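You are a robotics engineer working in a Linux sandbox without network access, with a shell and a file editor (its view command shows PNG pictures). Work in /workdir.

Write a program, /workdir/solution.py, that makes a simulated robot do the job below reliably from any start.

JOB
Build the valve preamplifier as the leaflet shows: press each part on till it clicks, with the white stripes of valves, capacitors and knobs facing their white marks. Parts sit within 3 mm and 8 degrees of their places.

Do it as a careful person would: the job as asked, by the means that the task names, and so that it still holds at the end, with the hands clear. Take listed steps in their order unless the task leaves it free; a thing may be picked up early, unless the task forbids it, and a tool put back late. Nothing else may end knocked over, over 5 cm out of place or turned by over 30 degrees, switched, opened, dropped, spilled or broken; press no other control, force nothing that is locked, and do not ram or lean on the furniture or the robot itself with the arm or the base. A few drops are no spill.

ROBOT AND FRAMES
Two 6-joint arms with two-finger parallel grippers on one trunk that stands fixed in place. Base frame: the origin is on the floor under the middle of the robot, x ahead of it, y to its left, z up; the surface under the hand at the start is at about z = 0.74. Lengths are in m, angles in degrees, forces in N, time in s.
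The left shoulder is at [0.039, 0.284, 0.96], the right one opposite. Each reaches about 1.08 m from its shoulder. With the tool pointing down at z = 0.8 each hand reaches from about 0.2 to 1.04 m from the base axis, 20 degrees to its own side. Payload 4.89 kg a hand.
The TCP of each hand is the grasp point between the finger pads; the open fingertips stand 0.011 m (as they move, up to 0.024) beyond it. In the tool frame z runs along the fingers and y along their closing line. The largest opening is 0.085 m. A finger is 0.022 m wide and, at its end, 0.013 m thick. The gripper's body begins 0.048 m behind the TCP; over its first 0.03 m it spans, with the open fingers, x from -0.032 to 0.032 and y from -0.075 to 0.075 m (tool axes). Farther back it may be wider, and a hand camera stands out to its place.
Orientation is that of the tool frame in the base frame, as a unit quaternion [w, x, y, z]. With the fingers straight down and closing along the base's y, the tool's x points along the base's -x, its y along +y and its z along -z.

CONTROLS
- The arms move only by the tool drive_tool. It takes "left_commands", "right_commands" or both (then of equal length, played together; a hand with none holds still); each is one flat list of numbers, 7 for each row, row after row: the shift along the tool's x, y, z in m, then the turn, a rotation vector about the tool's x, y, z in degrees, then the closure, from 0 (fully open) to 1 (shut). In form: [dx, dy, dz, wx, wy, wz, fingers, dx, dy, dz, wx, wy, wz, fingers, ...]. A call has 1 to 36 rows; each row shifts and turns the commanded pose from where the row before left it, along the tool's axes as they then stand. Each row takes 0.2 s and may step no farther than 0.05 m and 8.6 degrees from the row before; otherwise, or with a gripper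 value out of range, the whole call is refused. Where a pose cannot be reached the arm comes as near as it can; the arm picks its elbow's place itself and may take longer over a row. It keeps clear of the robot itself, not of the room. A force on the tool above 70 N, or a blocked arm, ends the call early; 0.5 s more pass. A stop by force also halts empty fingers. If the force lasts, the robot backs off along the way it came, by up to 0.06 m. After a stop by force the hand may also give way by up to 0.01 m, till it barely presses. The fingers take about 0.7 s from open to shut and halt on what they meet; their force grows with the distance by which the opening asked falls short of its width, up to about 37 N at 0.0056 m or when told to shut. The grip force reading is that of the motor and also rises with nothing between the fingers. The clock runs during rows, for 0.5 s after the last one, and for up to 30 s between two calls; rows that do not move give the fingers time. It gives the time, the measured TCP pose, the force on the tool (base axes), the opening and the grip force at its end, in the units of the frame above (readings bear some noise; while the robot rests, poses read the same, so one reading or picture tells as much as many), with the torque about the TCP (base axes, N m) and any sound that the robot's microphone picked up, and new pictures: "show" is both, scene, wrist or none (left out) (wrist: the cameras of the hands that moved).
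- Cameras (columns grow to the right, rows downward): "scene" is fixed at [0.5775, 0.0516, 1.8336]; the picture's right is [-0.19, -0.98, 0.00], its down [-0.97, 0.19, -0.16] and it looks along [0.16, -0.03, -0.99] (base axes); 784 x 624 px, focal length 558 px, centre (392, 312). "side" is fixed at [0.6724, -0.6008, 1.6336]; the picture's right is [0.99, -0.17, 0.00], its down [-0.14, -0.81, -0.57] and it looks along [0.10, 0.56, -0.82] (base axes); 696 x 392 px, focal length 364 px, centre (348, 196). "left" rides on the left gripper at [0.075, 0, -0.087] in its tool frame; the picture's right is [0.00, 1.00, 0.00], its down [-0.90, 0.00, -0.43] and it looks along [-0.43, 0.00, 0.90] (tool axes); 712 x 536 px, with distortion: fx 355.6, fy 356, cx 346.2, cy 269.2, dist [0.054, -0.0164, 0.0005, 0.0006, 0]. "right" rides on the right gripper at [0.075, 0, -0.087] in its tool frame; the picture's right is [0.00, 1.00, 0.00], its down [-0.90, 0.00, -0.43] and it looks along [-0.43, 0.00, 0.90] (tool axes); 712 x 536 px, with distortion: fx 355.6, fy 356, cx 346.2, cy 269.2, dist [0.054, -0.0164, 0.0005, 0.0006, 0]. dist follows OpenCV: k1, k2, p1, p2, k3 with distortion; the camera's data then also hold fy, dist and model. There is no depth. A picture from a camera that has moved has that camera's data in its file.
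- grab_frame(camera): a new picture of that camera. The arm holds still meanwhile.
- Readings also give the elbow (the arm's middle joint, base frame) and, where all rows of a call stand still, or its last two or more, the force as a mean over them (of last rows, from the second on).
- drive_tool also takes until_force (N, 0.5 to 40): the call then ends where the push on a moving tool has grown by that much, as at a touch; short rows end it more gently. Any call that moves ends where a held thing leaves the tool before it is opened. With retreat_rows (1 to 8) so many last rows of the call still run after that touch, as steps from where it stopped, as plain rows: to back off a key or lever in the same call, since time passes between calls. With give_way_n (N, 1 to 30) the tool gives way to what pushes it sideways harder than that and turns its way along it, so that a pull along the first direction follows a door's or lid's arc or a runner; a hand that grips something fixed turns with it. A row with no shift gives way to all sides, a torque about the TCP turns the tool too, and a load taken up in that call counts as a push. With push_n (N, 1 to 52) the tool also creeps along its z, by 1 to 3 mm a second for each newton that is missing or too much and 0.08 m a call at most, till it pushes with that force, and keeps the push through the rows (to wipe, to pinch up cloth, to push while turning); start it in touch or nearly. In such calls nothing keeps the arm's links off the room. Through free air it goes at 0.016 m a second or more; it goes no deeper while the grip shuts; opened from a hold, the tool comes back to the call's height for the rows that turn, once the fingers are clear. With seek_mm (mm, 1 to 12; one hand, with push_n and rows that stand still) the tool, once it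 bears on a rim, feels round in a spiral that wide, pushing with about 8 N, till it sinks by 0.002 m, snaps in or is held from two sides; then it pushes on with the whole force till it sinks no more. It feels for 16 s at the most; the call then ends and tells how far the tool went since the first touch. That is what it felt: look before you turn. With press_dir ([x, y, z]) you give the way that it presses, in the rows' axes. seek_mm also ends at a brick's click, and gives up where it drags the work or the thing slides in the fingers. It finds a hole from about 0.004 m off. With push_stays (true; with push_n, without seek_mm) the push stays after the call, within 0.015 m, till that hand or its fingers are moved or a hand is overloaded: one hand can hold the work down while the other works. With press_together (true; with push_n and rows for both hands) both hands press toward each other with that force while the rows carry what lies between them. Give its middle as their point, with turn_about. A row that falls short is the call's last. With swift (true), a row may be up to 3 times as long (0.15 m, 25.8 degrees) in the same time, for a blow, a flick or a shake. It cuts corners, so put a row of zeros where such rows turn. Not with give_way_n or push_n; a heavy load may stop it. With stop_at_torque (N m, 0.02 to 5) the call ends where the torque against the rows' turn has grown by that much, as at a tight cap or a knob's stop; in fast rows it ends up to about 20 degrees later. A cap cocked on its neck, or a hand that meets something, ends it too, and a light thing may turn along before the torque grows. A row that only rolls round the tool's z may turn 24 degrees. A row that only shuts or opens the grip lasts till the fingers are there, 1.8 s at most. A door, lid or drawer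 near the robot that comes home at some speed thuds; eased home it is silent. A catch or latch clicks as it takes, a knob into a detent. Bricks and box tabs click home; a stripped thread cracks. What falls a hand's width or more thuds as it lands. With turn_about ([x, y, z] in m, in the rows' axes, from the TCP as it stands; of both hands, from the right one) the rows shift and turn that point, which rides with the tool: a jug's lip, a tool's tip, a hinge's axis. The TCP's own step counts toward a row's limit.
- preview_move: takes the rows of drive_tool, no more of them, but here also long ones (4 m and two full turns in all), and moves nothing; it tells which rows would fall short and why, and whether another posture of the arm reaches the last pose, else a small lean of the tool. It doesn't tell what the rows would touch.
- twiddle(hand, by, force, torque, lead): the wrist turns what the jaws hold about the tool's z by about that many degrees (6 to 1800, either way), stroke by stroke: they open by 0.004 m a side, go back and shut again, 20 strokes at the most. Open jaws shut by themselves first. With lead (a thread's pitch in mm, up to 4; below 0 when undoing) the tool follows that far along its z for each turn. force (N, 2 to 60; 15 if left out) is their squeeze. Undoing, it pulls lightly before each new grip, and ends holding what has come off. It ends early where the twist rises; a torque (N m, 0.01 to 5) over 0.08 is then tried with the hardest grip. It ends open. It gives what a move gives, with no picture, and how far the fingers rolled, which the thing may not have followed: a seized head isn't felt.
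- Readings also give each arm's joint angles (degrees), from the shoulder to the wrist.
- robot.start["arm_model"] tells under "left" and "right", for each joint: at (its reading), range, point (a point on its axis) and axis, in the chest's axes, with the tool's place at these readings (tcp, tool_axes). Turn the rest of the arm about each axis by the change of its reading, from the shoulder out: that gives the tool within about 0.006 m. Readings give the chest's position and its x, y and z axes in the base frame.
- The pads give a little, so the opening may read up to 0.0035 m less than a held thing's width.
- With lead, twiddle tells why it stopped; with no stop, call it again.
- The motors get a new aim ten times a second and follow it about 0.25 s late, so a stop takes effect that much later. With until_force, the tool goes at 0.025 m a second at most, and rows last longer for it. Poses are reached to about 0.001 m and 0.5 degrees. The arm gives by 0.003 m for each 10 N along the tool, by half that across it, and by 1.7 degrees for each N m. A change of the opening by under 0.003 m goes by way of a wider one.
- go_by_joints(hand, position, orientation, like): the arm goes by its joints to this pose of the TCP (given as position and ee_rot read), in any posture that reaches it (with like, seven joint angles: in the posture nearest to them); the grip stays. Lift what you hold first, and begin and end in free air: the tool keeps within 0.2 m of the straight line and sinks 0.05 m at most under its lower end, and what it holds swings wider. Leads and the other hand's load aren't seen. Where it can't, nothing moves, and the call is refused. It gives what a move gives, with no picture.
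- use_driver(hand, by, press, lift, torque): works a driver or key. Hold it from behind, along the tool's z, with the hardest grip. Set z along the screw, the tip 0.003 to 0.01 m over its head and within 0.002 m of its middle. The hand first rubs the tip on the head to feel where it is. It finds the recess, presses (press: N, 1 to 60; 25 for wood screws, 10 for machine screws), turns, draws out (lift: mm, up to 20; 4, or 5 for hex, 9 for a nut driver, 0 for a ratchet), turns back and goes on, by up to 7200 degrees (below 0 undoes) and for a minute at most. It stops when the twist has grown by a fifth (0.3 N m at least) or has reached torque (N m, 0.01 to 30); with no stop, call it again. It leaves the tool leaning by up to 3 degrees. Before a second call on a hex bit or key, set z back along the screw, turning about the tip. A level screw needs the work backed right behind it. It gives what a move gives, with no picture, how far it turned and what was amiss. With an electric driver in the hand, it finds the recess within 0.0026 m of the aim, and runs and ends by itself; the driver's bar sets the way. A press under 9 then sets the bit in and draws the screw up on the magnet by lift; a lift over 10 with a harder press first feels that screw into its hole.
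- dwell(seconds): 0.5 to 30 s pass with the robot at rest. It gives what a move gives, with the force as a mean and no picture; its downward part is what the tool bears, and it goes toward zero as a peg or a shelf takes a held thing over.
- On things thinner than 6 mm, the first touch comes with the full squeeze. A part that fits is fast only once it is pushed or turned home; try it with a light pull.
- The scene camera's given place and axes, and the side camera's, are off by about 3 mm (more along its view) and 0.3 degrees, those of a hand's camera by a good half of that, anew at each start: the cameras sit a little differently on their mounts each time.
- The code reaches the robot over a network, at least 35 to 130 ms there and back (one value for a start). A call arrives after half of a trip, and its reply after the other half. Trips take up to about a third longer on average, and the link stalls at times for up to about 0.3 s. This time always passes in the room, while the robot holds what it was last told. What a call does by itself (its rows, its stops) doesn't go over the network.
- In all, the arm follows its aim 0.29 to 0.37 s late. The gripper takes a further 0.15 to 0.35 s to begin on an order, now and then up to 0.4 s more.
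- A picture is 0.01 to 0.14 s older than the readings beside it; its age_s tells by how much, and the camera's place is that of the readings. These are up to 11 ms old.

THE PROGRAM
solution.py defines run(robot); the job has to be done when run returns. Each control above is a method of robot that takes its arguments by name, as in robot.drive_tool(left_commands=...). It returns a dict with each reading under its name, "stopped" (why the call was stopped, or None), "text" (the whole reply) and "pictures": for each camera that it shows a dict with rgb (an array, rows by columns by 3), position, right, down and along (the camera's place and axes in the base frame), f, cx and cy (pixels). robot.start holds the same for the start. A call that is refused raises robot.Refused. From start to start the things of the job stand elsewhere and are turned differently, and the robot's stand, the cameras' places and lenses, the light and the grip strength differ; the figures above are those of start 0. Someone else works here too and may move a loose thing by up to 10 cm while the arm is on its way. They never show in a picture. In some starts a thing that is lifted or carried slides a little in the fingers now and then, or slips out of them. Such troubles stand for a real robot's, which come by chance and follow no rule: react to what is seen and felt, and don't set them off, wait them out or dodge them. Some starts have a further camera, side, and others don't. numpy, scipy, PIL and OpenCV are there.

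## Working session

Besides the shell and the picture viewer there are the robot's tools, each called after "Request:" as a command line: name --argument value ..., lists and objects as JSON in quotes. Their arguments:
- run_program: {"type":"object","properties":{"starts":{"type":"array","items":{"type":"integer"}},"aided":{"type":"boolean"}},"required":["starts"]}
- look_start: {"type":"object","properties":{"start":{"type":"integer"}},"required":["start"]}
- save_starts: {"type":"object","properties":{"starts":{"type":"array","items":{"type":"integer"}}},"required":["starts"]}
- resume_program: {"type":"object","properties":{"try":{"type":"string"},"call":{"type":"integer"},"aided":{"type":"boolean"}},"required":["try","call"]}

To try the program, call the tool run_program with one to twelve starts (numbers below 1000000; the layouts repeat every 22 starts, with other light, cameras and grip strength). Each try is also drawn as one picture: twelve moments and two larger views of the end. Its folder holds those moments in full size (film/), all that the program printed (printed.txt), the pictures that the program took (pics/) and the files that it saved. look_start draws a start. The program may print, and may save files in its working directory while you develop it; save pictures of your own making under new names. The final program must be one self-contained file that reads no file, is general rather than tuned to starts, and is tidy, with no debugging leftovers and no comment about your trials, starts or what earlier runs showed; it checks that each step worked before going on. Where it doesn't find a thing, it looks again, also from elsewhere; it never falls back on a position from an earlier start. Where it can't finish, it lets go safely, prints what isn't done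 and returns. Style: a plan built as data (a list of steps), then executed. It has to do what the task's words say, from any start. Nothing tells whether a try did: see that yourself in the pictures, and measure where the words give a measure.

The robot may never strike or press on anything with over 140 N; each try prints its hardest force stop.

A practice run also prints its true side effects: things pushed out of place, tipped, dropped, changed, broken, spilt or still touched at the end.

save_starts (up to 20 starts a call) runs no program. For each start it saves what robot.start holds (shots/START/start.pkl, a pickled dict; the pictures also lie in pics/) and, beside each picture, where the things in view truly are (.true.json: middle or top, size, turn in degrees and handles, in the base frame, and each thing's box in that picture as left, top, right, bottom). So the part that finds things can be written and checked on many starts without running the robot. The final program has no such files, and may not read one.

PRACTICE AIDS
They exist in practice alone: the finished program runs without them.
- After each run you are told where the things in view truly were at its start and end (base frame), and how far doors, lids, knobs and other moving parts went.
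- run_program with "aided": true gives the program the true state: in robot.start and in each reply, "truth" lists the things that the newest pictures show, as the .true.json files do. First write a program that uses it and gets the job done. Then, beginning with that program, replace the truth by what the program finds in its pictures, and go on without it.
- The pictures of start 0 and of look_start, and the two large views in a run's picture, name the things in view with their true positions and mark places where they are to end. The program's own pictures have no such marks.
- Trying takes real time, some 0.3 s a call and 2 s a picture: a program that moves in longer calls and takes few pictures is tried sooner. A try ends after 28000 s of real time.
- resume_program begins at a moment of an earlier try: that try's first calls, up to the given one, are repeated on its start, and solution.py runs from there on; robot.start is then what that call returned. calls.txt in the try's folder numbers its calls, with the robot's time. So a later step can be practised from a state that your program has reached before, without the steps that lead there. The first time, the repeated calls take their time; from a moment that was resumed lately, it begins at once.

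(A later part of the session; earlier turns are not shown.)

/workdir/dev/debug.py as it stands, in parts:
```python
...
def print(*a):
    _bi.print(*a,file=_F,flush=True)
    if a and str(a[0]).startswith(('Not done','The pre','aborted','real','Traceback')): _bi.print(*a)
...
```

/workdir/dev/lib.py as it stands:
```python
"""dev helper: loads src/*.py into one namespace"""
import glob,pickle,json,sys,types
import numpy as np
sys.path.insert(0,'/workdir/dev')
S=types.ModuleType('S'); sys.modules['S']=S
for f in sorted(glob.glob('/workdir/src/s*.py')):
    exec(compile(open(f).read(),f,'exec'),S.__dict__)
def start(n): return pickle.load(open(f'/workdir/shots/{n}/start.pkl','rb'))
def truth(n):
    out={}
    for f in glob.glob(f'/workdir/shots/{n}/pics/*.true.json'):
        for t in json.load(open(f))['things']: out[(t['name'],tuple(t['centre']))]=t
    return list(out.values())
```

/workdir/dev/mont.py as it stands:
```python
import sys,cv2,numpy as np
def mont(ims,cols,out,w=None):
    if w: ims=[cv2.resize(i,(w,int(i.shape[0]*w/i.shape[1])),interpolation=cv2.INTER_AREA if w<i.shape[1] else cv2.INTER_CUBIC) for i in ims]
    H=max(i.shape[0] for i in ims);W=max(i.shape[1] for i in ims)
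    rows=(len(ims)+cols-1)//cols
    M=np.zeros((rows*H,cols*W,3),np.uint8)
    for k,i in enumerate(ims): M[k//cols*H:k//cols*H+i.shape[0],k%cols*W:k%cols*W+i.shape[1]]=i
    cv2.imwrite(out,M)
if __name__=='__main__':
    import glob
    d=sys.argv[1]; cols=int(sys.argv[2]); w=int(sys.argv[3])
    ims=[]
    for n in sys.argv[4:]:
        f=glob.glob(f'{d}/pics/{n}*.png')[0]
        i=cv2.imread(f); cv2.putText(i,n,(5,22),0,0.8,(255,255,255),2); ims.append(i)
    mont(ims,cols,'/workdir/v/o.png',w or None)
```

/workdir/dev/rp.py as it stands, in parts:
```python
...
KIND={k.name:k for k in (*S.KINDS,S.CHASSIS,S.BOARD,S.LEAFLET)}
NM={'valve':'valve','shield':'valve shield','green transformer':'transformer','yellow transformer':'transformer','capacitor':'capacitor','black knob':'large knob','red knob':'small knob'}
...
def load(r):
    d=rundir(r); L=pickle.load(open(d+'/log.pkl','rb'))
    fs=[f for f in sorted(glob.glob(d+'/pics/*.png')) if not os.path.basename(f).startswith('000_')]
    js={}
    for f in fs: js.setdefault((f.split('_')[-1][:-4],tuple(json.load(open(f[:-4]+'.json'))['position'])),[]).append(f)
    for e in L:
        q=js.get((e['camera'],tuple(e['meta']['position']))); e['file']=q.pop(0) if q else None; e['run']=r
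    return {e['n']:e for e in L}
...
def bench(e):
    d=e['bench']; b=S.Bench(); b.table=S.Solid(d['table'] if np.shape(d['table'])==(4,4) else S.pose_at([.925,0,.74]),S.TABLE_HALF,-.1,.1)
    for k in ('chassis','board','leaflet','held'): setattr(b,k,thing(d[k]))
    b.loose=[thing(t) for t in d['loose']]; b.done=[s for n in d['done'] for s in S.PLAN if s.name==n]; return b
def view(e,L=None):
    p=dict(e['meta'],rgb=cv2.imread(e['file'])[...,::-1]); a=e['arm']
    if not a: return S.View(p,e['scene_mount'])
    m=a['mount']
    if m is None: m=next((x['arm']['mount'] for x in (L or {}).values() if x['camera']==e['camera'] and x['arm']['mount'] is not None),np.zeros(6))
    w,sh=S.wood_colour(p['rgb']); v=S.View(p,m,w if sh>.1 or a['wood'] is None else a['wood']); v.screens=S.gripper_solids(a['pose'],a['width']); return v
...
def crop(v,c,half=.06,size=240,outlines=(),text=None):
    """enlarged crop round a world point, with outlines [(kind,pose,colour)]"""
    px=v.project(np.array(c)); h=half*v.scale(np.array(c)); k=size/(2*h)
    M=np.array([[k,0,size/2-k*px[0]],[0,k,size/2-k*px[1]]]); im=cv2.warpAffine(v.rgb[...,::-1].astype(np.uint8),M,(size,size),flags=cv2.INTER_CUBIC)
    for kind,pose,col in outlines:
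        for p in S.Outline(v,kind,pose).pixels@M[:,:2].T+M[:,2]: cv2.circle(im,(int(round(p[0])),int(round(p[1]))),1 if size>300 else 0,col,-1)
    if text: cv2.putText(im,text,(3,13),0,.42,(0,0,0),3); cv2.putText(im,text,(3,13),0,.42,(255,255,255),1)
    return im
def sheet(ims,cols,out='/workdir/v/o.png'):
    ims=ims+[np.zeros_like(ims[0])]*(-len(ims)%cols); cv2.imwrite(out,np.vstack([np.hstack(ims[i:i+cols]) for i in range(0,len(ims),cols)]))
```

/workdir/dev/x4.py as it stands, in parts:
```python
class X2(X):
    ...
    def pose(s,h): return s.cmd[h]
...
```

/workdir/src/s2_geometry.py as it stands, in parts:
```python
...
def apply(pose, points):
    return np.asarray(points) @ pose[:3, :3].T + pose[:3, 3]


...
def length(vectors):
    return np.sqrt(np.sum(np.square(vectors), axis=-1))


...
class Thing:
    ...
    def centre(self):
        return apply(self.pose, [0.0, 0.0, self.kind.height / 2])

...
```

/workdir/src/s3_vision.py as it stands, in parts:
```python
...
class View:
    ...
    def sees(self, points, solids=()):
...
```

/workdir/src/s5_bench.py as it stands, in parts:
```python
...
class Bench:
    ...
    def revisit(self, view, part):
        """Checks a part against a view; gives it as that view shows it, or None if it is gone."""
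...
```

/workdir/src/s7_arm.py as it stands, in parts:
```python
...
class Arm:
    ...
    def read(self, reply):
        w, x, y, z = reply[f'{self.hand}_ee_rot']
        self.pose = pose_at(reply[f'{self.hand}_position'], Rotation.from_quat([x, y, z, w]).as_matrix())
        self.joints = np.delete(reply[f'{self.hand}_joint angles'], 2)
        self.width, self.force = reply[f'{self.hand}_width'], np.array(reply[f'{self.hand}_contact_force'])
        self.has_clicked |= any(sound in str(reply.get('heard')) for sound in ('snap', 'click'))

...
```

Request:
run_program --starts '[45,46,60,63,48,49,50,51,53,54,55,56]' --aided true

```text
start 45: the program ran to its end; ended at 789 s after 317 calls; force stops 0; side effects: none; picture: runs/010_start45/film.png
truly, at the start (base frame, m): preamp chassis middle [0.8, 0.07, 0.774], turned -90.0 degrees; valve middle [0.759, 0.469, 0.78], turned 38.0 degrees; valve shield middle [0.802, -0.261, 0.774], turned 87.0 degrees; valve middle [0.763, 0.284, 0.785], turned -117.0 degrees; valve shield middle [0.923, -0.327, 0.774], turned -145.0 degrees; valve middle [0.656, 0.006, 0.78], turned 119.0 degrees; valve shield middle [0.953, 0.069, 0.774], turned 165.0 degrees; transformer middle [0.845, 0.354, 0.779], turned -84.0 degrees; transformer middle [0.662, 0.206, 0.774], turned -96.0 degrees; capacitor middle [0.907, 0.509, 0.754], turned 148.0 degrees; capacitor middle [0.674, 0.14, 0.754], turned 133.0 degrees; large knob middle [0.672, -0.145, 0.75], turned 96.0 degrees; small knob middle [0.669, -0.22, 0.75], turned 166.0 degrees; small knob middle [0.9, -0.191, 0.75], turned -71.0 degrees; large knob middle [0.938, -0.032, 0.75], turned 88.0 degrees; valve board middle [0.799, 0.319, 0.748], turned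 -92.0 degrees
truly, at the end (base frame, m): preamp chassis middle [0.8, 0.069, 0.774], turned -90.0 degrees; valve middle [0.852, 0.127, 0.838], turned -90.0 degrees; valve shield middle [0.852, 0.069, 0.828], turned 147.0 degrees; valve middle [0.852, 0.069, 0.838], turned -89.0 degrees; valve shield middle [0.852, 0.127, 0.828], turned -72.0 degrees; valve middle [0.852, 0.011, 0.838], turned -90.0 degrees; valve shield middle [0.852, 0.011, 0.828], turned 106.0 degrees; transformer middle [0.852, 0.187, 0.832], turned -90.0 degrees; transformer middle [0.852, -0.049, 0.832], turned -90.0 degrees; capacitor middle [0.796, 0.157, 0.824], turned -90.0 degrees; capacitor middle [0.796, -0.019, 0.824], turned -90.0 degrees; large knob middle [0.744, 0.181, 0.807], turned -89.0 degrees; small knob middle [0.744, 0.029, 0.807], turned -90.0 degrees; small knob middle [0.744, 0.109, 0.807], turned -90.0 degrees; large knob middle [0.744, -0.043, 0.807], turned -90.0 degrees
The preamplifier is built.
real 1242 in robot calls 1035 pictures 61

start 46: the program ran to its end; ended at 977 s after 356 calls; force stops 0; side effects: none; picture: runs/010_start46/film.png
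truly, at the start (base frame, m): preamp chassis middle [0.831, 0.078, 0.774], turned 180.0 degrees; valve middle [0.809, 0.447, 0.78], turned 133.0 degrees; valve shield middle [0.832, -0.29, 0.774], turned -118.0 degrees; valve middle [0.849, 0.211, 0.78], turned 22.0 degrees; valve shield middle [0.85, -0.125, 0.774], turned 154.0 degrees; valve middle [0.633, 0.298, 0.78], turned 54.0 degrees; valve shield middle [0.894, -0.214, 0.774], turned -71.0 degrees; transformer middle [0.661, 0.216, 0.774], turned -14.0 degrees; transformer middle [1.088, 0.223, 0.774], turned -12.0 degrees; capacitor middle [0.621, 0.112, 0.754], turned -21.0 degrees; capacitor middle [0.807, 0.2, 0.754], turned 69.0 degrees; large knob middle [0.964, -0.094, 0.75], turned -35.0 degrees; small knob middle [0.642, 0.06, 0.75], turned 57.0 degrees; small knob middle [0.773, -0.055, 0.75], turned -41.0 degrees; large knob middle [0.671, -0.154, 0.75], turned 57.0 degrees; valve board middle [0.81, 0.32, 0.748], turned -90.0 degrees
truly, at the end (base frame, m): preamp chassis middle [0.831, 0.078, 0.774], turned 180.0 degrees; valve middle [0.831, 0.026, 0.838], turned 180.0 degrees; valve shield middle [0.831, 0.026, 0.828], turned -103.0 degrees; valve middle [0.773, 0.026, 0.838], turned 180.0 degrees; valve shield middle [0.889, 0.026, 0.828], turned 169.0 degrees; valve middle [0.889, 0.026, 0.838], turned 179.0 degrees; valve shield middle [0.773, 0.027, 0.828], turned -42.0 degrees; transformer middle [0.949, 0.026, 0.832], turned 0.0 degrees; transformer middle [0.713, 0.027, 0.832], turned 0.0 degrees; capacitor middle [0.743, 0.082, 0.824], turned 180.0 degrees; capacitor middle [0.919, 0.082, 0.824], turned 180.0 degrees; large knob middle [0.719, 0.135, 0.807], turned -180.0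 degrees; small knob middle [0.791, 0.135, 0.807], turned 179.0 degrees; small knob middle [0.871, 0.134, 0.807], turned 180.0 degrees; large knob middle [0.943, 0.134, 0.807], turned 180.0 degrees
The preamplifier is built.
real 1507 in robot calls 1264 pictures 67

start 60: the program ran to its end; ended at 818 s after 317 calls; force stops 0; side effects: none; picture: runs/010_start60/film.png
truly, at the start (base frame, m): preamp chassis middle [0.838, -0.093, 0.774], turned -89.0 degrees; valve middle [0.754, 0.279, 0.78], turned 67.0 degrees; valve shield middle [0.769, -0.344, 0.774], turned -113.0 degrees; valve middle [0.664, -0.029, 0.78], turned -99.0 degrees; valve shield middle [0.814, -0.491, 0.774], turned -180.0 degrees; valve middle [0.684, -0.092, 0.78], turned 3.0 degrees; valve shield middle [0.922, -0.44, 0.774], turned 34.0 degrees; transformer middle [0.821, 0.336, 0.774], turned 51.0 degrees; transformer middle [0.997, 0.161, 0.774], turned -47.0 degrees; capacitor middle [0.67, 0.058, 0.754], turned 63.0 degrees; capacitor middle [0.97, -0.074, 0.754], turned 21.0 degrees; large knob middle [0.706, -0.414, 0.75], turned -68.0 degrees; small knob middle [0.979, -0.002, 0.75], turned -132.0 degrees; small knob middle [0.675, -0.305, 0.75], turned -73.0 degrees; large knob middle [0.697, -0.169, 0.75], turned 45.0 degrees; valve board middle [0.81, 0.17, 0.748], turned -90.0 degrees
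truly, at the end (base frame, m): preamp chassis middle [0.838, -0.093, 0.774], turned -89.0 degrees; valve middle [0.891, -0.15, 0.838], turned -88.0 degrees; valve shield middle [0.891, -0.15, 0.828], turned -51.0 degrees; valve middle [0.89, -0.092, 0.838], turned -88.0 degrees; valve shield middle [0.89, -0.092, 0.828], turned -103.0 degrees; valve middle [0.889, -0.034, 0.838], turned -87.0 degrees; valve shield middle [0.889, -0.034, 0.828], turned 110.0 degrees; transformer middle [0.888, 0.026, 0.832], turned -89.0 degrees; transformer middle [0.893, -0.21, 0.832], turned 91.0 degrees; capacitor middle [0.836, -0.181, 0.824], turned -89.0 degrees; capacitor middle [0.832, -0.005, 0.823], turned -89.0 degrees; large knob middle [0.78, 0.018, 0.807], turned -89.0 degrees; small knob middle [0.783, -0.134, 0.807], turned -90.0 degrees; small knob middle [0.781, -0.054, 0.807], turned -90.0 degrees; large knob middle [0.785, -0.206, 0.807], turned -88.0 degrees
The preamplifier is built.
real 1204 in robot calls 1035 pictures 61

start 63: the program ran to its end; ended at 858 s after 343 calls; force stops 0; side effects: none; picture: runs/010_start63/film.png
truly, at the start (base frame, m): preamp chassis middle [0.8, -0.13, 0.774], turned -90.0 degrees; valve middle [0.919, 0.278, 0.78], turned 109.0 degrees; valve shield middle [0.729, -0.378, 0.774], turned 175.0 degrees; valve middle [0.652, 0.152, 0.78], turned -169.0 degrees; valve shield middle [0.896, -0.453, 0.774], turned -131.0 degrees; valve middle [0.677, 0.28, 0.78], turned 129.0 degrees; valve shield middle [0.777, -0.493, 0.774], turned -106.0 degrees; transformer middle [0.872, 0.172, 0.779], turned -79.0 degrees; transformer middle [0.942, -0.238, 0.774], turned 148.0 degrees; capacitor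 middle [0.92, -0.006, 0.753], turned 160.0 degrees; capacitor middle [0.759, 0.247, 0.754], turned -83.0 degrees; large knob middle [0.655, -0.171, 0.75], turned 78.0 degrees; small knob middle [0.988, -0.338, 0.75], turned -95.0 degrees; small knob middle [0.685, -0.46, 0.75], turned -44.0 degrees; large knob middle [0.811, -0.379, 0.75], turned 62.0 degrees; valve board middle [0.829, 0.133, 0.748], turned -87.0 degrees
truly, at the end (base frame, m): preamp chassis middle [0.8, -0.13, 0.774], turned -90.0 degrees; valve middle [0.852, -0.072, 0.838], turned -89.0 degrees; valve shield middle [0.852, -0.188, 0.828], turned -145.0 degrees; valve middle [0.852, -0.188, 0.838], turned -89.0 degrees; valve shield middle [0.852, -0.072, 0.828], turned -71.0 degrees; valve middle [0.852, -0.13, 0.838], turned -91.0 degrees; valve shield middle [0.852, -0.13, 0.828], turned -46.0 degrees; transformer middle [0.852, -0.012, 0.832], turned -90.0 degrees; transformer middle [0.852, -0.248, 0.832], turned 90.0 degrees; capacitor middle [0.796, -0.218, 0.824], turned -90.0 degrees; capacitor middle [0.796, -0.042, 0.824], turned -90.0 degrees; large knob middle [0.744, -0.018, 0.807], turned -90.0 degrees; small knob middle [0.744, -0.17, 0.807], turned -90.0 degrees; small knob middle [0.744, -0.09, 0.807], turned -91.0 degrees; large knob middle [0.744, -0.242, 0.807], turned -90.0 degrees
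The preamplifier is built.
real 1271 in robot calls 1091 pictures 66

start 48: the program ran to its end; ended at 1041 s after 390 calls; force stops 0; side effects: none; picture: runs/010_start48/film.png
truly, at the start (base frame, m): preamp chassis middle [0.798, -0.073, 0.774], turned -90.0 degrees; valve middle [0.652, -0.028, 0.78], turned -116.0 degrees; valve shield middle [0.832, -0.424, 0.774], turned -135.0 degrees; valve middle [1.011, -0.093, 0.78], turned 12.0 degrees; valve shield middle [0.721, -0.367, 0.774], turned 171.0 degrees; valve middle [0.946, -0.032, 0.78], turned 147.0 degrees; valve shield middle [0.664, -0.11, 0.774], turned 81.0 degrees; transformer middle [0.681, 0.319, 0.774], turned 123.0 degrees; transformer middle [0.918, 0.134, 0.779], turned -96.0 degrees; capacitor middle [0.667, 0.06, 0.754], turned 143.0 degrees; capacitor middle [0.832, 0.327, 0.754], turned 85.0 degrees; large knob middle [0.802, -0.336, 0.75], turned -144.0 degrees; small knob middle [0.939, -0.135, 0.75], turned -62.0 degrees; small knob middle [0.886, -0.301, 0.75], turned 100.0 degrees; large knob middle [0.637, -0.275, 0.75], turned -136.0 degrees; valve board middle [0.81, 0.17, 0.748], turned -90.0 degrees
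truly, at the end (base frame, m): preamp chassis middle [0.798, -0.073, 0.774], turned -90.0 degrees; valve middle [0.849, -0.073, 0.838], turned -89.0 degrees; valve shield middle [0.85, -0.015, 0.828], turned -60.0 degrees; valve middle [0.85, -0.015, 0.838], turned -89.0 degrees; valve shield middle [0.849, -0.131, 0.828], turned -145.0 degrees; valve middle [0.849, -0.131, 0.838], turned -89.0 degrees; valve shield middle [0.85, -0.073, 0.828], turned 110.0 degrees; transformer middle [0.85, 0.045, 0.832], turned 90.0 degrees; transformer middle [0.849, -0.191, 0.832], turned -90.0 degrees; capacitor middle [0.793, -0.161, 0.824], turned -90.0 degrees; capacitor middle [0.793, 0.015, 0.824], turned -90.0 degrees; large knob middle [0.802, -0.336, 0.75], turned -144.0 degrees; small knob middle [0.939, -0.135, 0.75], turned -62.0 degrees; small knob middle [0.742, -0.033, 0.807], turned -91.0 degrees; large knob middle [0.637, -0.275, 0.75], turned -136.0 degrees
aborted by the logger
real 1539 in robot calls 1329 pictures 81

start 49: the program ran to its end; ended at 1024 s after 346 calls; force stops 0; side effects: tee pile is still touched; picture: runs/010_start49/film.png
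truly, at the start (base frame, m): preamp chassis middle [0.88, -0.125, 0.774], turned 97.0 degrees; valve middle [0.719, -0.112, 0.78], turned 82.0 degrees; valve shield middle [1.043, -0.298, 0.774], turned -158.0 degrees; valve middle [0.724, 0.28, 0.78], turned -49.0 degrees; valve shield middle [0.983, -0.38, 0.774], turned 120.0 degrees; valve middle [0.867, 0.108, 0.785], turned -52.0 degrees; valve shield middle [0.649, -0.359, 0.774], turned 147.0 degrees; transformer middle [0.879, 0.307, 0.774], turned 88.0 degrees; transformer middle [0.94, 0.113, 0.779], turned -93.0 degrees; capacitor middle [0.663, 0.218, 0.754], turned 131.0 degrees; capacitor middle [0.644, 0.056, 0.754], turned -138.0 degrees; large knob middle [0.686, -0.049, 0.75], turned 109.0 degrees; small knob middle [0.759, -0.319, 0.75], turned -45.0 degrees; small knob middle [0.724, -0.368, 0.75], turned 83.0 degrees; large knob middle [0.648, -0.199, 0.75], turned 89.0 degrees; valve board middle [0.83, 0.142, 0.748], turned -87.0 degrees
truly, at the end (base frame, m): preamp chassis middle [0.88, -0.125, 0.774], turned 97.0 degrees; valve middle [0.829, -0.131, 0.838], turned 97.0 degrees; valve shield middle [0.822, -0.074, 0.828], turned 149.0 degrees; valve middle [0.822, -0.074, 0.838], turned 97.0 degrees; valve shield middle [0.836, -0.189, 0.828], turned -173.0 degrees; valve middle [0.836, -0.189, 0.838], turned 95.0 degrees; valve shield middle [0.829, -0.131, 0.828], turned -161.0 degrees; transformer middle [0.661, 0.252, 0.763], turned -122.0 degrees; transformer middle [0.815, -0.014, 0.832], turned -83.0 degrees; capacitor middle [0.7, 0.474, 0.754], turned -6.0 degrees; capacitor middle [0.895, -0.212, 0.823], turned 97.0 degrees; large knob middle [0.686, -0.049, 0.75],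 turned 109.0 degrees; small knob middle [0.759, -0.319, 0.75], turned -45.0 degrees; small knob middle [0.724, -0.368, 0.75], turned 83.0 degrees; large knob middle [0.648, -0.199, 0.75], turned 89.0 degrees; folded green t-shirt middle [0.838, 0.619, 0.771], turned -89.0 degrees
aborted by the logger
real 1483 in robot calls 1252 pictures 73

start 50: the program ran to its end; ended at 651 s after 253 calls; force stops 0; side effects: none; picture: runs/010_start50/film.png
truly, at the start (base frame, m): preamp chassis middle [0.85, -0.03, 0.774], turned -90.0 degrees; valve middle [0.997, 0.002, 0.78], turned -126.0 degrees; valve shield middle [0.714, -0.107, 0.774], turned 90.0 degrees; valve middle [0.769, 0.342, 0.78], turned -111.0 degrees; valve shield middle [0.769, -0.241, 0.774], turned -18.0 degrees; valve middle [0.841, 0.351, 0.78], turned -6.0 degrees; valve shield middle [0.873, -0.401, 0.774], turned -107.0 degrees; transformer middle [0.939, 0.379, 0.774], turned -100.0 degrees; transformer middle [1.0, -0.133, 0.774], turned 171.0 degrees; capacitor middle [0.677, 0.107, 0.753], turned 83.0 degrees; capacitor middle [0.715, 0.029, 0.753], turned -99.0 degrees; large knob middle [0.681, -0.346, 0.75], turned 172.0 degrees; small knob middle [0.728, -0.006, 0.75], turned -169.0 degrees; small knob middle [0.694, -0.204, 0.75], turned 160.0 degrees; large knob middle [1.066, -0.277, 0.75], turned 117.0 degrees; valve board middle [0.86, 0.22, 0.748], turned -90.0 degrees
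truly, at the end (base frame, m): preamp chassis middle [0.85, -0.03, 0.774], turned -90.0 degrees; valve middle [0.902, -0.089, 0.838], turned -89.0 degrees; valve shield middle [0.902, 0.028, 0.828], turned 80.0 degrees; valve middle [0.902, -0.03, 0.838], turned -89.0 degrees; valve shield middle [0.902, -0.03, 0.828], turned 42.0 degrees; valve middle [0.902, 0.028, 0.838], turned -91.0 degrees; valve shield middle [0.902, -0.088, 0.828], turned -33.0 degrees; transformer middle [0.902, 0.088, 0.832], turned 90.0 degrees; transformer middle [0.902, -0.148, 0.832], turned -90.0 degrees; capacitor middle [0.846, 0.058, 0.824], turned -90.0 degrees; capacitor middle [0.715, 0.029, 0.753], turned -99.0 degrees; large knob middle [0.681, -0.346, 0.75], turned 172.0 degrees; small knob middle [0.728, -0.006, 0.75], turned -169.0 degrees; small knob middle [0.746, -0.139, 0.75], turned -163.0 degrees; large knob middle [1.066, -0.277, 0.75], turned 117.0 degrees; valve board middle [0.86, 0.22, 0.748], turned -90.0 degrees
aborted by the logger
real 1095 in robot calls 930 pictures 52

start 51: the program ran to its end; ended at 820 s after 334 calls; force stops 0; side effects: none; picture: runs/010_start51/film.png
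truly, at the start (base frame, m): preamp chassis middle [0.803, -0.02, 0.774], turned -86.0 degrees; valve middle [1.0, 0.087, 0.78], turned -6.0 degrees; valve shield middle [0.734, -0.441, 0.774], turned -158.0 degrees; valve middle [0.654, 0.019, 0.78], turned -39.0 degrees; valve shield middle [0.905, -0.32, 0.774], turned 66.0 degrees; valve middle [1.001, 0.032, 0.78], turned 156.0 degrees; valve shield middle [0.928, -0.237, 0.774], turned 104.0 degrees; transformer middle [0.98, -0.058, 0.774], turned -65.0 degrees; transformer middle [0.669, 0.341, 0.774], turned 52.0 degrees; capacitor middle [0.642, 0.289, 0.754], turned 10.0 degrees; capacitor middle [0.841, 0.35, 0.754], turned -56.0 degrees; large knob middle [0.861, -0.238, 0.75], turned -58.0 degrees; small knob middle [0.667, -0.247, 0.75], turned -148.0 degrees; small knob middle [0.741, -0.235, 0.75], turned -14.0 degrees; large knob middle [0.662, -0.085, 0.75], turned -16.0 degrees
truly, at the end (base frame, m): preamp chassis middle [0.802, -0.02, 0.774], turned -86.0 degrees; valve middle [0.854, -0.017, 0.838], turned -87.0 degrees; valve shield middle [0.854, -0.017, 0.828], turned -79.0 degrees; valve middle [0.851, 0.041, 0.838], turned -87.0 degrees; valve shield middle [0.851, 0.041, 0.828], turned 129.0 degrees; valve middle [0.858, -0.075, 0.838], turned -86.0 degrees; valve shield middle [0.858, -0.075, 0.828], turned 168.0 degrees; transformer middle [0.847, 0.102, 0.832], turned -86.0 degrees; transformer middle [0.862, -0.135, 0.832], turned 94.0 degrees; capacitor middle [0.793, 0.068, 0.824], turned -86.0 degrees; capacitor middle [0.804, -0.108, 0.824], turned -86.0 degrees; large knob middle [0.74, 0.088, 0.807], turned -86.0 degrees; small knob middle [0.744, 0.016, 0.807],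 turned -87.0 degrees; small knob middle [0.749, -0.063, 0.807], turned -86.0 degrees; large knob middle [0.753, -0.135, 0.807], turned -87.0 degrees
The preamplifier is built.
real 1238 in robot calls 1087 pictures 67

start 53: the program ran to its end; ended at 840 s after 348 calls; force stops 0; side effects: none; picture: runs/010_start53/film.png
truly, at the start (base frame, m): preamp chassis middle [0.856, -0.133, 0.774], turned -1.0 degrees; valve middle [0.652, -0.106, 0.78], turned -37.0 degrees; valve shield middle [0.747, -0.453, 0.774], turned 70.0 degrees; valve middle [0.812, 0.236, 0.78], turned 123.0 degrees; valve shield middle [0.967, -0.513, 0.774], turned 17.0 degrees; valve middle [0.659, -0.241, 0.78], turned -152.0 degrees; valve shield middle [0.821, -0.289, 0.774], turned 45.0 degrees; transformer middle [0.831, 0.147, 0.779], turned -77.0 degrees; transformer middle [0.727, 0.28, 0.774], turned -22.0 degrees; capacitor middle [0.621, -0.053, 0.753], turned -56.0 degrees; capacitor middle [1.011, 0.146, 0.754], turned -24.0 degrees; large knob middle [0.948, -0.402, 0.75], turned -17.0 degrees; small knob middle [0.748, -0.333, 0.75], turned -161.0 degrees; small knob middle [0.683, -0.302, 0.75], turned 152.0 degrees; large knob middle [0.8, -0.548, 0.75], turned 120.0 degrees; valve board middle [0.789, 0.107, 0.748], turned -85.0 degrees
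truly, at the end (base frame, m): preamp chassis middle [0.856, -0.133, 0.774], turned -1.0 degrees; valve middle [0.799, -0.079, 0.838], turned -1.0 degrees; valve shield middle [0.799, -0.08, 0.828], turned 98.0 degrees; valve middle [0.915, -0.082, 0.838], turned 0.0 degrees; valve shield middle [0.915, -0.082, 0.828], turned 45.0 degrees; valve middle [0.858, -0.08, 0.838], turned -1.0 degrees; valve shield middle [0.857, -0.081, 0.828], turned 61.0 degrees; transformer middle [0.739, -0.079, 0.832], turned -1.0 degrees; transformer middle [0.975, -0.083, 0.832], turned 179.0 degrees; capacitor middle [0.768, -0.135, 0.824], turned -1.0 degrees; capacitor middle [0.864, 0.416, 0.754], turned 75.0 degrees; large knob middle [0.743, -0.187, 0.807], turned 0.0 degrees; small knob middle [0.815, -0.188, 0.807], turned -1.0 degrees; small knob middle [0.895, -0.189, 0.807], turned 0.0 degrees; large knob middle [0.967, -0.19, 0.807], turned 0.0 degrees
Not done: right capacitor
real 1285 in robot calls 1084 pictures 73

start 54: the program ran to its end; ended at 831 s after 329 calls; force stops 0; side effects: none; picture: runs/010_start54/film.png
truly, at the start (base frame, m): preamp chassis middle [0.842, 0.084, 0.774], turned 179.0 degrees; valve middle [0.685, -0.082, 0.78], turned 20.0 degrees; valve shield middle [0.77, -0.101, 0.774], turned 136.0 degrees; valve middle [0.636, 0.226, 0.78], turned 56.0 degrees; valve shield middle [0.877, -0.139, 0.774], turned -163.0 degrees; valve middle [0.794, 0.495, 0.78], turned 167.0 degrees; valve shield middle [0.686, -0.259, 0.774], turned -91.0 degrees; transformer middle [0.855, 0.356, 0.779], turned -82.0 degrees; transformer middle [0.94, 0.474, 0.774], turned 109.0 degrees; capacitor middle [0.645, 0.327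, 0.754], turned -1.0 degrees; capacitor middle [0.768, 0.415, 0.754], turned -58.0 degrees; large knob middle [0.943, -0.117, 0.75], turned 86.0 degrees; small knob middle [0.652, -0.032, 0.75], turned -13.0 degrees; small knob middle [0.918, -0.235, 0.75], turned 3.0 degrees; large knob middle [0.801, -0.215, 0.75], turned 13.0 degrees; valve board middle [0.81, 0.32, 0.748], turned -90.0 degrees
truly, at the end (base frame, m): preamp chassis middle [0.842, 0.084, 0.774], turned 179.0 degrees; valve middle [0.783, 0.033, 0.838], turned -180.0 degrees; valve shield middle [0.841, 0.032, 0.828], turned 151.0 degrees; valve middle [0.899, 0.031, 0.838], turned 178.0 degrees; valve shield middle [0.783, 0.033, 0.828], turned -149.0 degrees; valve middle [0.842, 0.033, 0.838], turned 179.0 degrees; valve shield middle [0.899, 0.031, 0.828], turned -61.0 degrees; transformer middle [0.959, 0.03, 0.832], turned 179.0 degrees; transformer middle [0.723, 0.034, 0.832], turned 179.0 degrees; capacitor middle [0.93, 0.087, 0.824], turned 179.0 degrees; capacitor middle [0.754, 0.09, 0.824], turned 179.0 degrees; large knob middle [0.731, 0.143, 0.807], turned 179.0 degrees; small knob middle [0.883, 0.14, 0.807], turned -180.0 degrees; small knob middle [0.803, 0.141, 0.807], turned -180.0 degrees; large knob middle [0.955, 0.138, 0.807], turned 180.0 degrees
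The preamplifier is built.
real 1244 in robot calls 1046 pictures 61

start 55: the program ran to its end; ended at 727 s after 273 calls; force stops 0; side effects: none; picture: runs/010_start55/film.png
truly, at the start (base frame, m): preamp chassis middle [0.795, -0.13, 0.774], turned -90.0 degrees; valve middle [0.656, 0.017, 0.78], turned 49.0 degrees; valve shield middle [0.973, -0.439, 0.774], turned 14.0 degrees; valve middle [0.772, 0.091, 0.785], turned -117.0 degrees; valve shield middle [0.937, -0.127, 0.774], turned 159.0 degrees; valve middle [0.988, 0.041, 0.78], turned -39.0 degrees; valve shield middle [0.657, -0.239, 0.774], turned -59.0 degrees; transformer middle [0.74, 0.287, 0.774], turned 159.0 degrees; transformer middle [0.978, -0.038, 0.774], turned 28.0 degrees; capacitor middle [0.667, 0.24, 0.753], turned -160.0 degrees; capacitor middle [0.993, 0.11, 0.754], turned 99.0 degrees; large knob middle [0.864, -0.343, 0.75], turned -165.0 degrees; small knob middle [0.895, -0.408, 0.75], turned -159.0 degrees; small knob middle [0.686, -0.342, 0.75], turned -22.0 degrees; large knob middle [0.693, -0.536, 0.75], turned 136.0 degrees; valve board middle [0.809, 0.126, 0.748], turned -92.0 degrees
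truly, at the end (base frame, m): preamp chassis middle [0.795, -0.13, 0.774], turned -90.0 degrees; valve middle [0.846, -0.188, 0.838], turned -90.0 degrees; valve shield middle [0.769, -0.449, 0.762], turned -105.0 degrees; valve middle [0.847, -0.072, 0.838], turned -91.0 degrees; valve shield middle [0.847, -0.072, 0.828], turned -141.0 degrees; valve middle [0.848, -0.13, 0.838], turned -90.0 degrees; valve shield middle [0.847, -0.13, 0.828], turned -14.0 degrees; transformer middle [0.74, 0.287, 0.774], turned 159.0 degrees; transformer middle [0.978, -0.038, 0.774], turned 28.0 degrees; capacitor middle [0.667, 0.24, 0.753], turned -160.0 degrees; capacitor middle [0.993, 0.11, 0.754], turned 99.0 degrees; large knob middle [0.864, -0.343, 0.75], turned -165.0 degrees; small knob middle [0.894, -0.409, 0.75], turned -161.0 degrees; small knob middle [0.686, -0.342, 0.75], turned -22.0 degrees; large knob middle [0.693, -0.536, 0.75], turned 136.0 degrees
aborted by the logger
real 1152 in robot calls 969 pictures 66

start 56: the program ran to its end; ended at 1382 s after 470 calls; force stops 0; side effects: none; picture: runs/010_start56/film.png
truly, at the start (base frame, m): preamp chassis middle [0.798, -0.102, 0.774], turned -93.0 degrees; valve middle [0.993, -0.119, 0.78], turned -48.0 degrees; valve shield middle [0.883, -0.351, 0.774], turned -83.0 degrees; valve middle [0.63, -0.047, 0.78], turned -101.0 degrees; valve shield middle [0.648, -0.236, 0.774], turned -57.0 degrees; valve middle [0.961, -0.006, 0.78], turned -16.0 degrees; valve shield middle [0.912, -0.516, 0.774], turned -150.0 degrees; transformer middle [1.076, 0.158, 0.774], turned 147.0 degrees; transformer middle [0.752, 0.301, 0.774], turned -50.0 degrees; capacitor middle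 [0.671, 0.026, 0.754], turned -93.0 degrees; capacitor middle [0.775, 0.206, 0.771], turned -60.0 degrees; large knob middle [0.731, -0.319, 0.75], turned -23.0 degrees; small knob middle [0.642, -0.125, 0.75], turned 131.0 degrees; small knob middle [0.714, -0.459, 0.75], turned -103.0 degrees; large knob middle [0.979, -0.207, 0.75], turned -124.0 degrees; valve board middle [0.81, 0.17, 0.748], turned -90.0 degrees
truly, at the end (base frame, m): preamp chassis middle [0.816, -0.153, 0.774], turned -88.0 degrees; valve middle [0.867, -0.151, 0.838], turned -88.0 degrees; valve shield middle [0.87, -0.208, 0.828], turned -33.0 degrees; valve middle [0.865, -0.093, 0.838], turned -88.0 degrees; valve shield middle [0.866, -0.093, 0.828], turned -70.0 degrees; valve middle [0.87, -0.209, 0.838], turned -88.0 degrees; valve shield middle [0.868, -0.151, 0.828], turned -88.0 degrees; transformer middle [0.863, -0.033, 0.832], turned 92.0 degrees; transformer middle [0.698, 0.33, 0.763], turned -143.0 degrees; capacitor middle [0.815, -0.241, 0.824], turned -88.0 degrees; capacitor middle [0.808, -0.065, 0.824], turned -88.0 degrees; large knob middle [0.755, -0.043, 0.807], turned -87.0 degrees; small knob middle [0.762, -0.195, 0.807], turned -88.0 degrees; small knob middle [0.758, -0.115, 0.807], turned -87.0 degrees; large knob middle [0.764, -0.267, 0.807], turned -88.0 degrees
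Not done: transformer OUTPUT
real 2013 in robot calls 1800 pictures 105
```

```bash
cd /workdir; cat > dev/lg.sh <<'E'
#!/bin/bash
# anomalies of a try's log, with the leg that they belong to
f=/workdir/runs/$(printf %03d $1)_start$2/log.txt
echo "== $2"
awk '/ cost /{leg=$0; shown=0; next} /seated|push ok snap|calib|seen 1[34] missing|as was asked snap|^real|unknown: \[\]/{next} /lowered/{low=$0; next} /  state /{next} /   chassis/{next} {if(!shown&&leg)print leg; shown=1; if(low&&/push|Setback/)print low; low=""; print}' $f | sed 's/the fingers //; s/  */ /g' | cut -c1-${W:-150} | uniq | head -${3:-60}
E
chmod +x dev/lg.sh; for s in 48 50 53; do dev/lg.sh 10 $s 36; done
```

```text
== 48
 45 133 prepared; unknown: [('capacitor[0.839, 0.327, 0.753]L', 0.21, True, False), ('capacitor[0.672, 0.065, 0.753]L', 0.21, True, False), ('valve[0.
237 600 left capacitor: capacitor[0.705, 0.208, 0.777] left tilt 0 h 35 w 26 seat cost 0.1
245 618 turned in hand -8.4
249 627 lowered -0.5 err[0.0, 0.0, -11.0] yaw173 tilt0/180
250 644 l push F [2.6, -0.4, 5.7] w 0.0268 [-0.0021, -0.0054, 0.0]
251 661 l push F [3.3, -0.6, 9.4] w 0.0268 [-0.0016, -0.0055, 0.0]
Setback: left capacitor did not click
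279 732 left capacitor: capacitor[0.777, 0.206, 0.777] left tilt 0 h 35 w 26 seat cost 0.1
288 750 turned in hand -7.1
291 758 lowered 9.6 err[1.0, -1.0, -0.0] yaw-8 tilt0/0
292 769 l push ok F [0.1, 0.6, 0.6] w 0.0266 [-0.0024, -0.0008, -0.0014]
293 778 l push ok F [-2.6, -0.1, 3.2] w 0.0266 [-0.0024, -0.0014, -0.001]
Setback: left capacitor did not click
305 805 left capacitor: capacitor[0.776, 0.205, 0.777] left tilt 0 h 35 w 26 seat cost 0.1
314 830 turned in hand -10.5
317 838 lowered 10.3 err[1.0, -0.0, -0.0] yaw-11 tilt0/0
318 850 l push ok F [0.1, 0.1, -0.1] w 0.0267 [-0.0021, -0.0025, -0.0038]
367 988 knob BASS: red knob[0.886, -0.302, 0.75] right tilt 0 h 32 w 26 seat cost 0.6
381 1019 lowered 10.0 err[-0.0, 0.0, -1.0] yaw-1 tilt0/0
Setback: no grip brings a red knob to its seat
aborted by the logger
== 50
100 265 shield V2: shield[0.713, -0.108, 0.774] right tilt 15 h 62 w 44 seat cost 0.3
 97 258 lowered 12.9 err[0.0, 0.0, 2.0] yaw-3 tilt0/1
Setback: did not close on the shield
110 292 seen -shield[0.713, -0.108, 0.774] +shield[0.691, -0.046, 0.774]
221 560 left capacitor: capacitor[0.755, 0.254, 0.777] left tilt 0 h 35 w 26 seat cost 0.0
231 579 turned in hand 5.1
237 589 lowered 9.4 err[0.0, -0.0, -0.0] yaw6 tilt0/0
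238 597 l push ok F [0.7, 0.0, 2.3] w 0.0268 [-0.002, 0.0, -0.0011]
Setback: no grip brings a capacitor to its seat
247 615 knob BASS: red knob[0.693, -0.205, 0.75] right tilt 0 h 32 w 26 seat cost 0.5
253 651 r the held thing left the tool thud F [0.0, 0.4, -0.5] w 0.0
Setback: the right arm was stopped on its way
aborted by the logger
== 53
 47 125 prepared; unknown: [('valve[0.651, -0.106, 0.786]', 0.15, True, False)] real 257
226 566 right capacitor: capacitor[0.86, 0.42, 0.753]L left tilt 45 h 38 w 26 to [0.681, 0.134, 0.756] cost 6.3
224 563 lowered 0.1 err[-0.0, -0.0, -1.0] yaw-90 tilt90/90
Setback: met something on the way down to the capacitor
236 591 right capacitor: capacitor[0.858, 0.417, 0.753]L left tilt 45 h 38 w 26 to [0.681, 0.134, 0.756] cost 6.3
Setback: met something on the way down to the capacitor
246 616 right capacitor: capacitor[0.858, 0.417, 0.753]L left tilt 45 h 38 w 26 to [0.681, 0.134, 0.756] cost 6.3
Setback: met something on the way down to the capacitor
256 641 right capacitor: capacitor[0.858, 0.417, 0.753]L left tilt 45 h 38 w 26 to [0.681, 0.134, 0.756] cost 6.3
Setback: met something on the way down to the capacitor
266 666 right capacitor: capacitor[0.858, 0.417, 0.753]L left tilt 45 h 38 w 26 to [0.681, 0.134, 0.756] cost 6.3
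Setback: met something on the way down to the capacitor
276 691 right capacitor: capacitor[0.858, 0.417, 0.753]L left tilt 45 h 38 w 26 to [0.681, 0.134, 0.756] cost 6.3
Setback: met something on the way down to the capacitor
332 805 knob LEVEL: black knob[0.799, -0.548, 0.75] right tilt 15 h 31 w 34 seat cost 0.9
Not done: right capacitor
```

```bash
cd /workdir; python3 - <<'E'
s=open('dev/rp.py').read()
s+='''
def nearest_truth(e,k,c,r=.04):
    ts=[t for t in e['truth'] if t['name']==NM[k.name] and S.length(np.array(t['centre'])-c)<r]
    return min(ts,key=lambda t:S.length(np.array(t['centre'])-c)) if ts else None
def held_crop(e,L,size=300):
    k=KIND[e['bench']['held']['kind']]; P=e['arm']['pose']@e['arm']['load']
    return crop(view(e,L),S.apply(P,[0,0,k.height/2]),.04,size,[(k,P,(0,255,0))],str(e['n']))
def part_crops(L,ns,k,xy,size=250,half=.05):
    out=[]
    for n in ns:
        e=L[n]; b=bench(e); v=view(e,L); ps=[p for p in b.loose if p.kind is k and S.length(p.centre[:2]-xy)<.04]
        c=ps[0].centre if ps else np.array([*xy,.755])
        if not v.sees(c[None])[0] or S.length(c-v.eye)>.33: continue
        t=nearest_truth(e,k,c); ol=[]
        if ps:
            ol=[(k,ps[0].pose.copy(),(0,255,0))]; sh=b.revisit(v,ps[0]); p=ps[0]
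            print(n,e['by'][1],'d %.2f'%S.length(c-v.eye),'top',p.knows_top,'face',p.knows_face,'axis',p.pose[:3,2].round(2),'err',t and (1000*(S.apply(p.pose,[0,0,(k.height-k.pins)/2])-t['centre'])).round().tolist(),t and (t['yaw'],t['tilt']))
            if sh: ol.append((k,p.pose,(255,0,255)))
        out.append(crop(v,c,half,size,ol,str(n)))
    return out
'''
open('dev/rp.py','w').write(s)
E
cd dev; cat > /tmp/x.py <<'E'
import sys; sys.path.insert(0,'/workdir/dev')
from rp import *
L=load((10,48)); M=load((10,50)); ims=[held_crop(L[n],L) for n in (245,288,314)]+[held_crop(M[231],M)]
sheet(ims,4)
L=load((10,53)); ims=part_crops(L,[n for n in L if 220<n<240],S.CAPACITOR,(.86,.42),300)
sheet(ims,4,'/workdir/v/o2.png')
E
python3 /tmp/x.py; grep -B4 -A3 "^226" /workdir/runs/010_start53/log.txt | cut -c1-200
```

```text
228 pick d 0.18 top True face True axis [-0.97  0.26  0.  ] err [-0.0, 0.0, -1.0] (75.0, 90)
234 inspect d 0.21 top True face False axis [-0.96  0.27  0.  ] err [-0.0, -1.0, -1.0] (75.0, 90)
236 inspect d 0.21 top True face True axis [-0.96  0.27  0.  ] err [-1.0, -0.0, -1.0] (75.0, 90)
238 pick d 0.18 top True face True axis [-0.96  0.27  0.  ] err [-1.0, 0.0, -1.0] (75.0, 90)
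208   502     r push ok snap F [-1.3, 0.6, 1.3] w 0.0269  [0.0008, 0.0002, -0.0056]
208   502    seated [0.8, -0.3, -0.2]
210   505 right capacitor: capacitor[1.012, 0.15, 0.753]L left tilt 90 h 16 w 53 to [0.88, 0.415, 0.753]L cost 18.2
224   563    lowered 0.1 err[-0.0, -0.0, -1.0] yaw-90 tilt90/90
226   566 right capacitor: capacitor[0.86, 0.42, 0.753]L left tilt 45 h 38 w 26 to [0.681, 0.134, 0.756] cost 6.3
Setback: the fingers met something on the way down to the capacitor
229   576    state [('l', [0.84, 0.423, 0.775], [-17.0, 52.0, 99.0, 191.0, 68.0, -24.0], 0.0359)]
236   591 right capacitor: capacitor[0.858, 0.417, 0.753]L left tilt 45 h 38 w 26 to [0.681, 0.134, 0.756] cost 6.3
```

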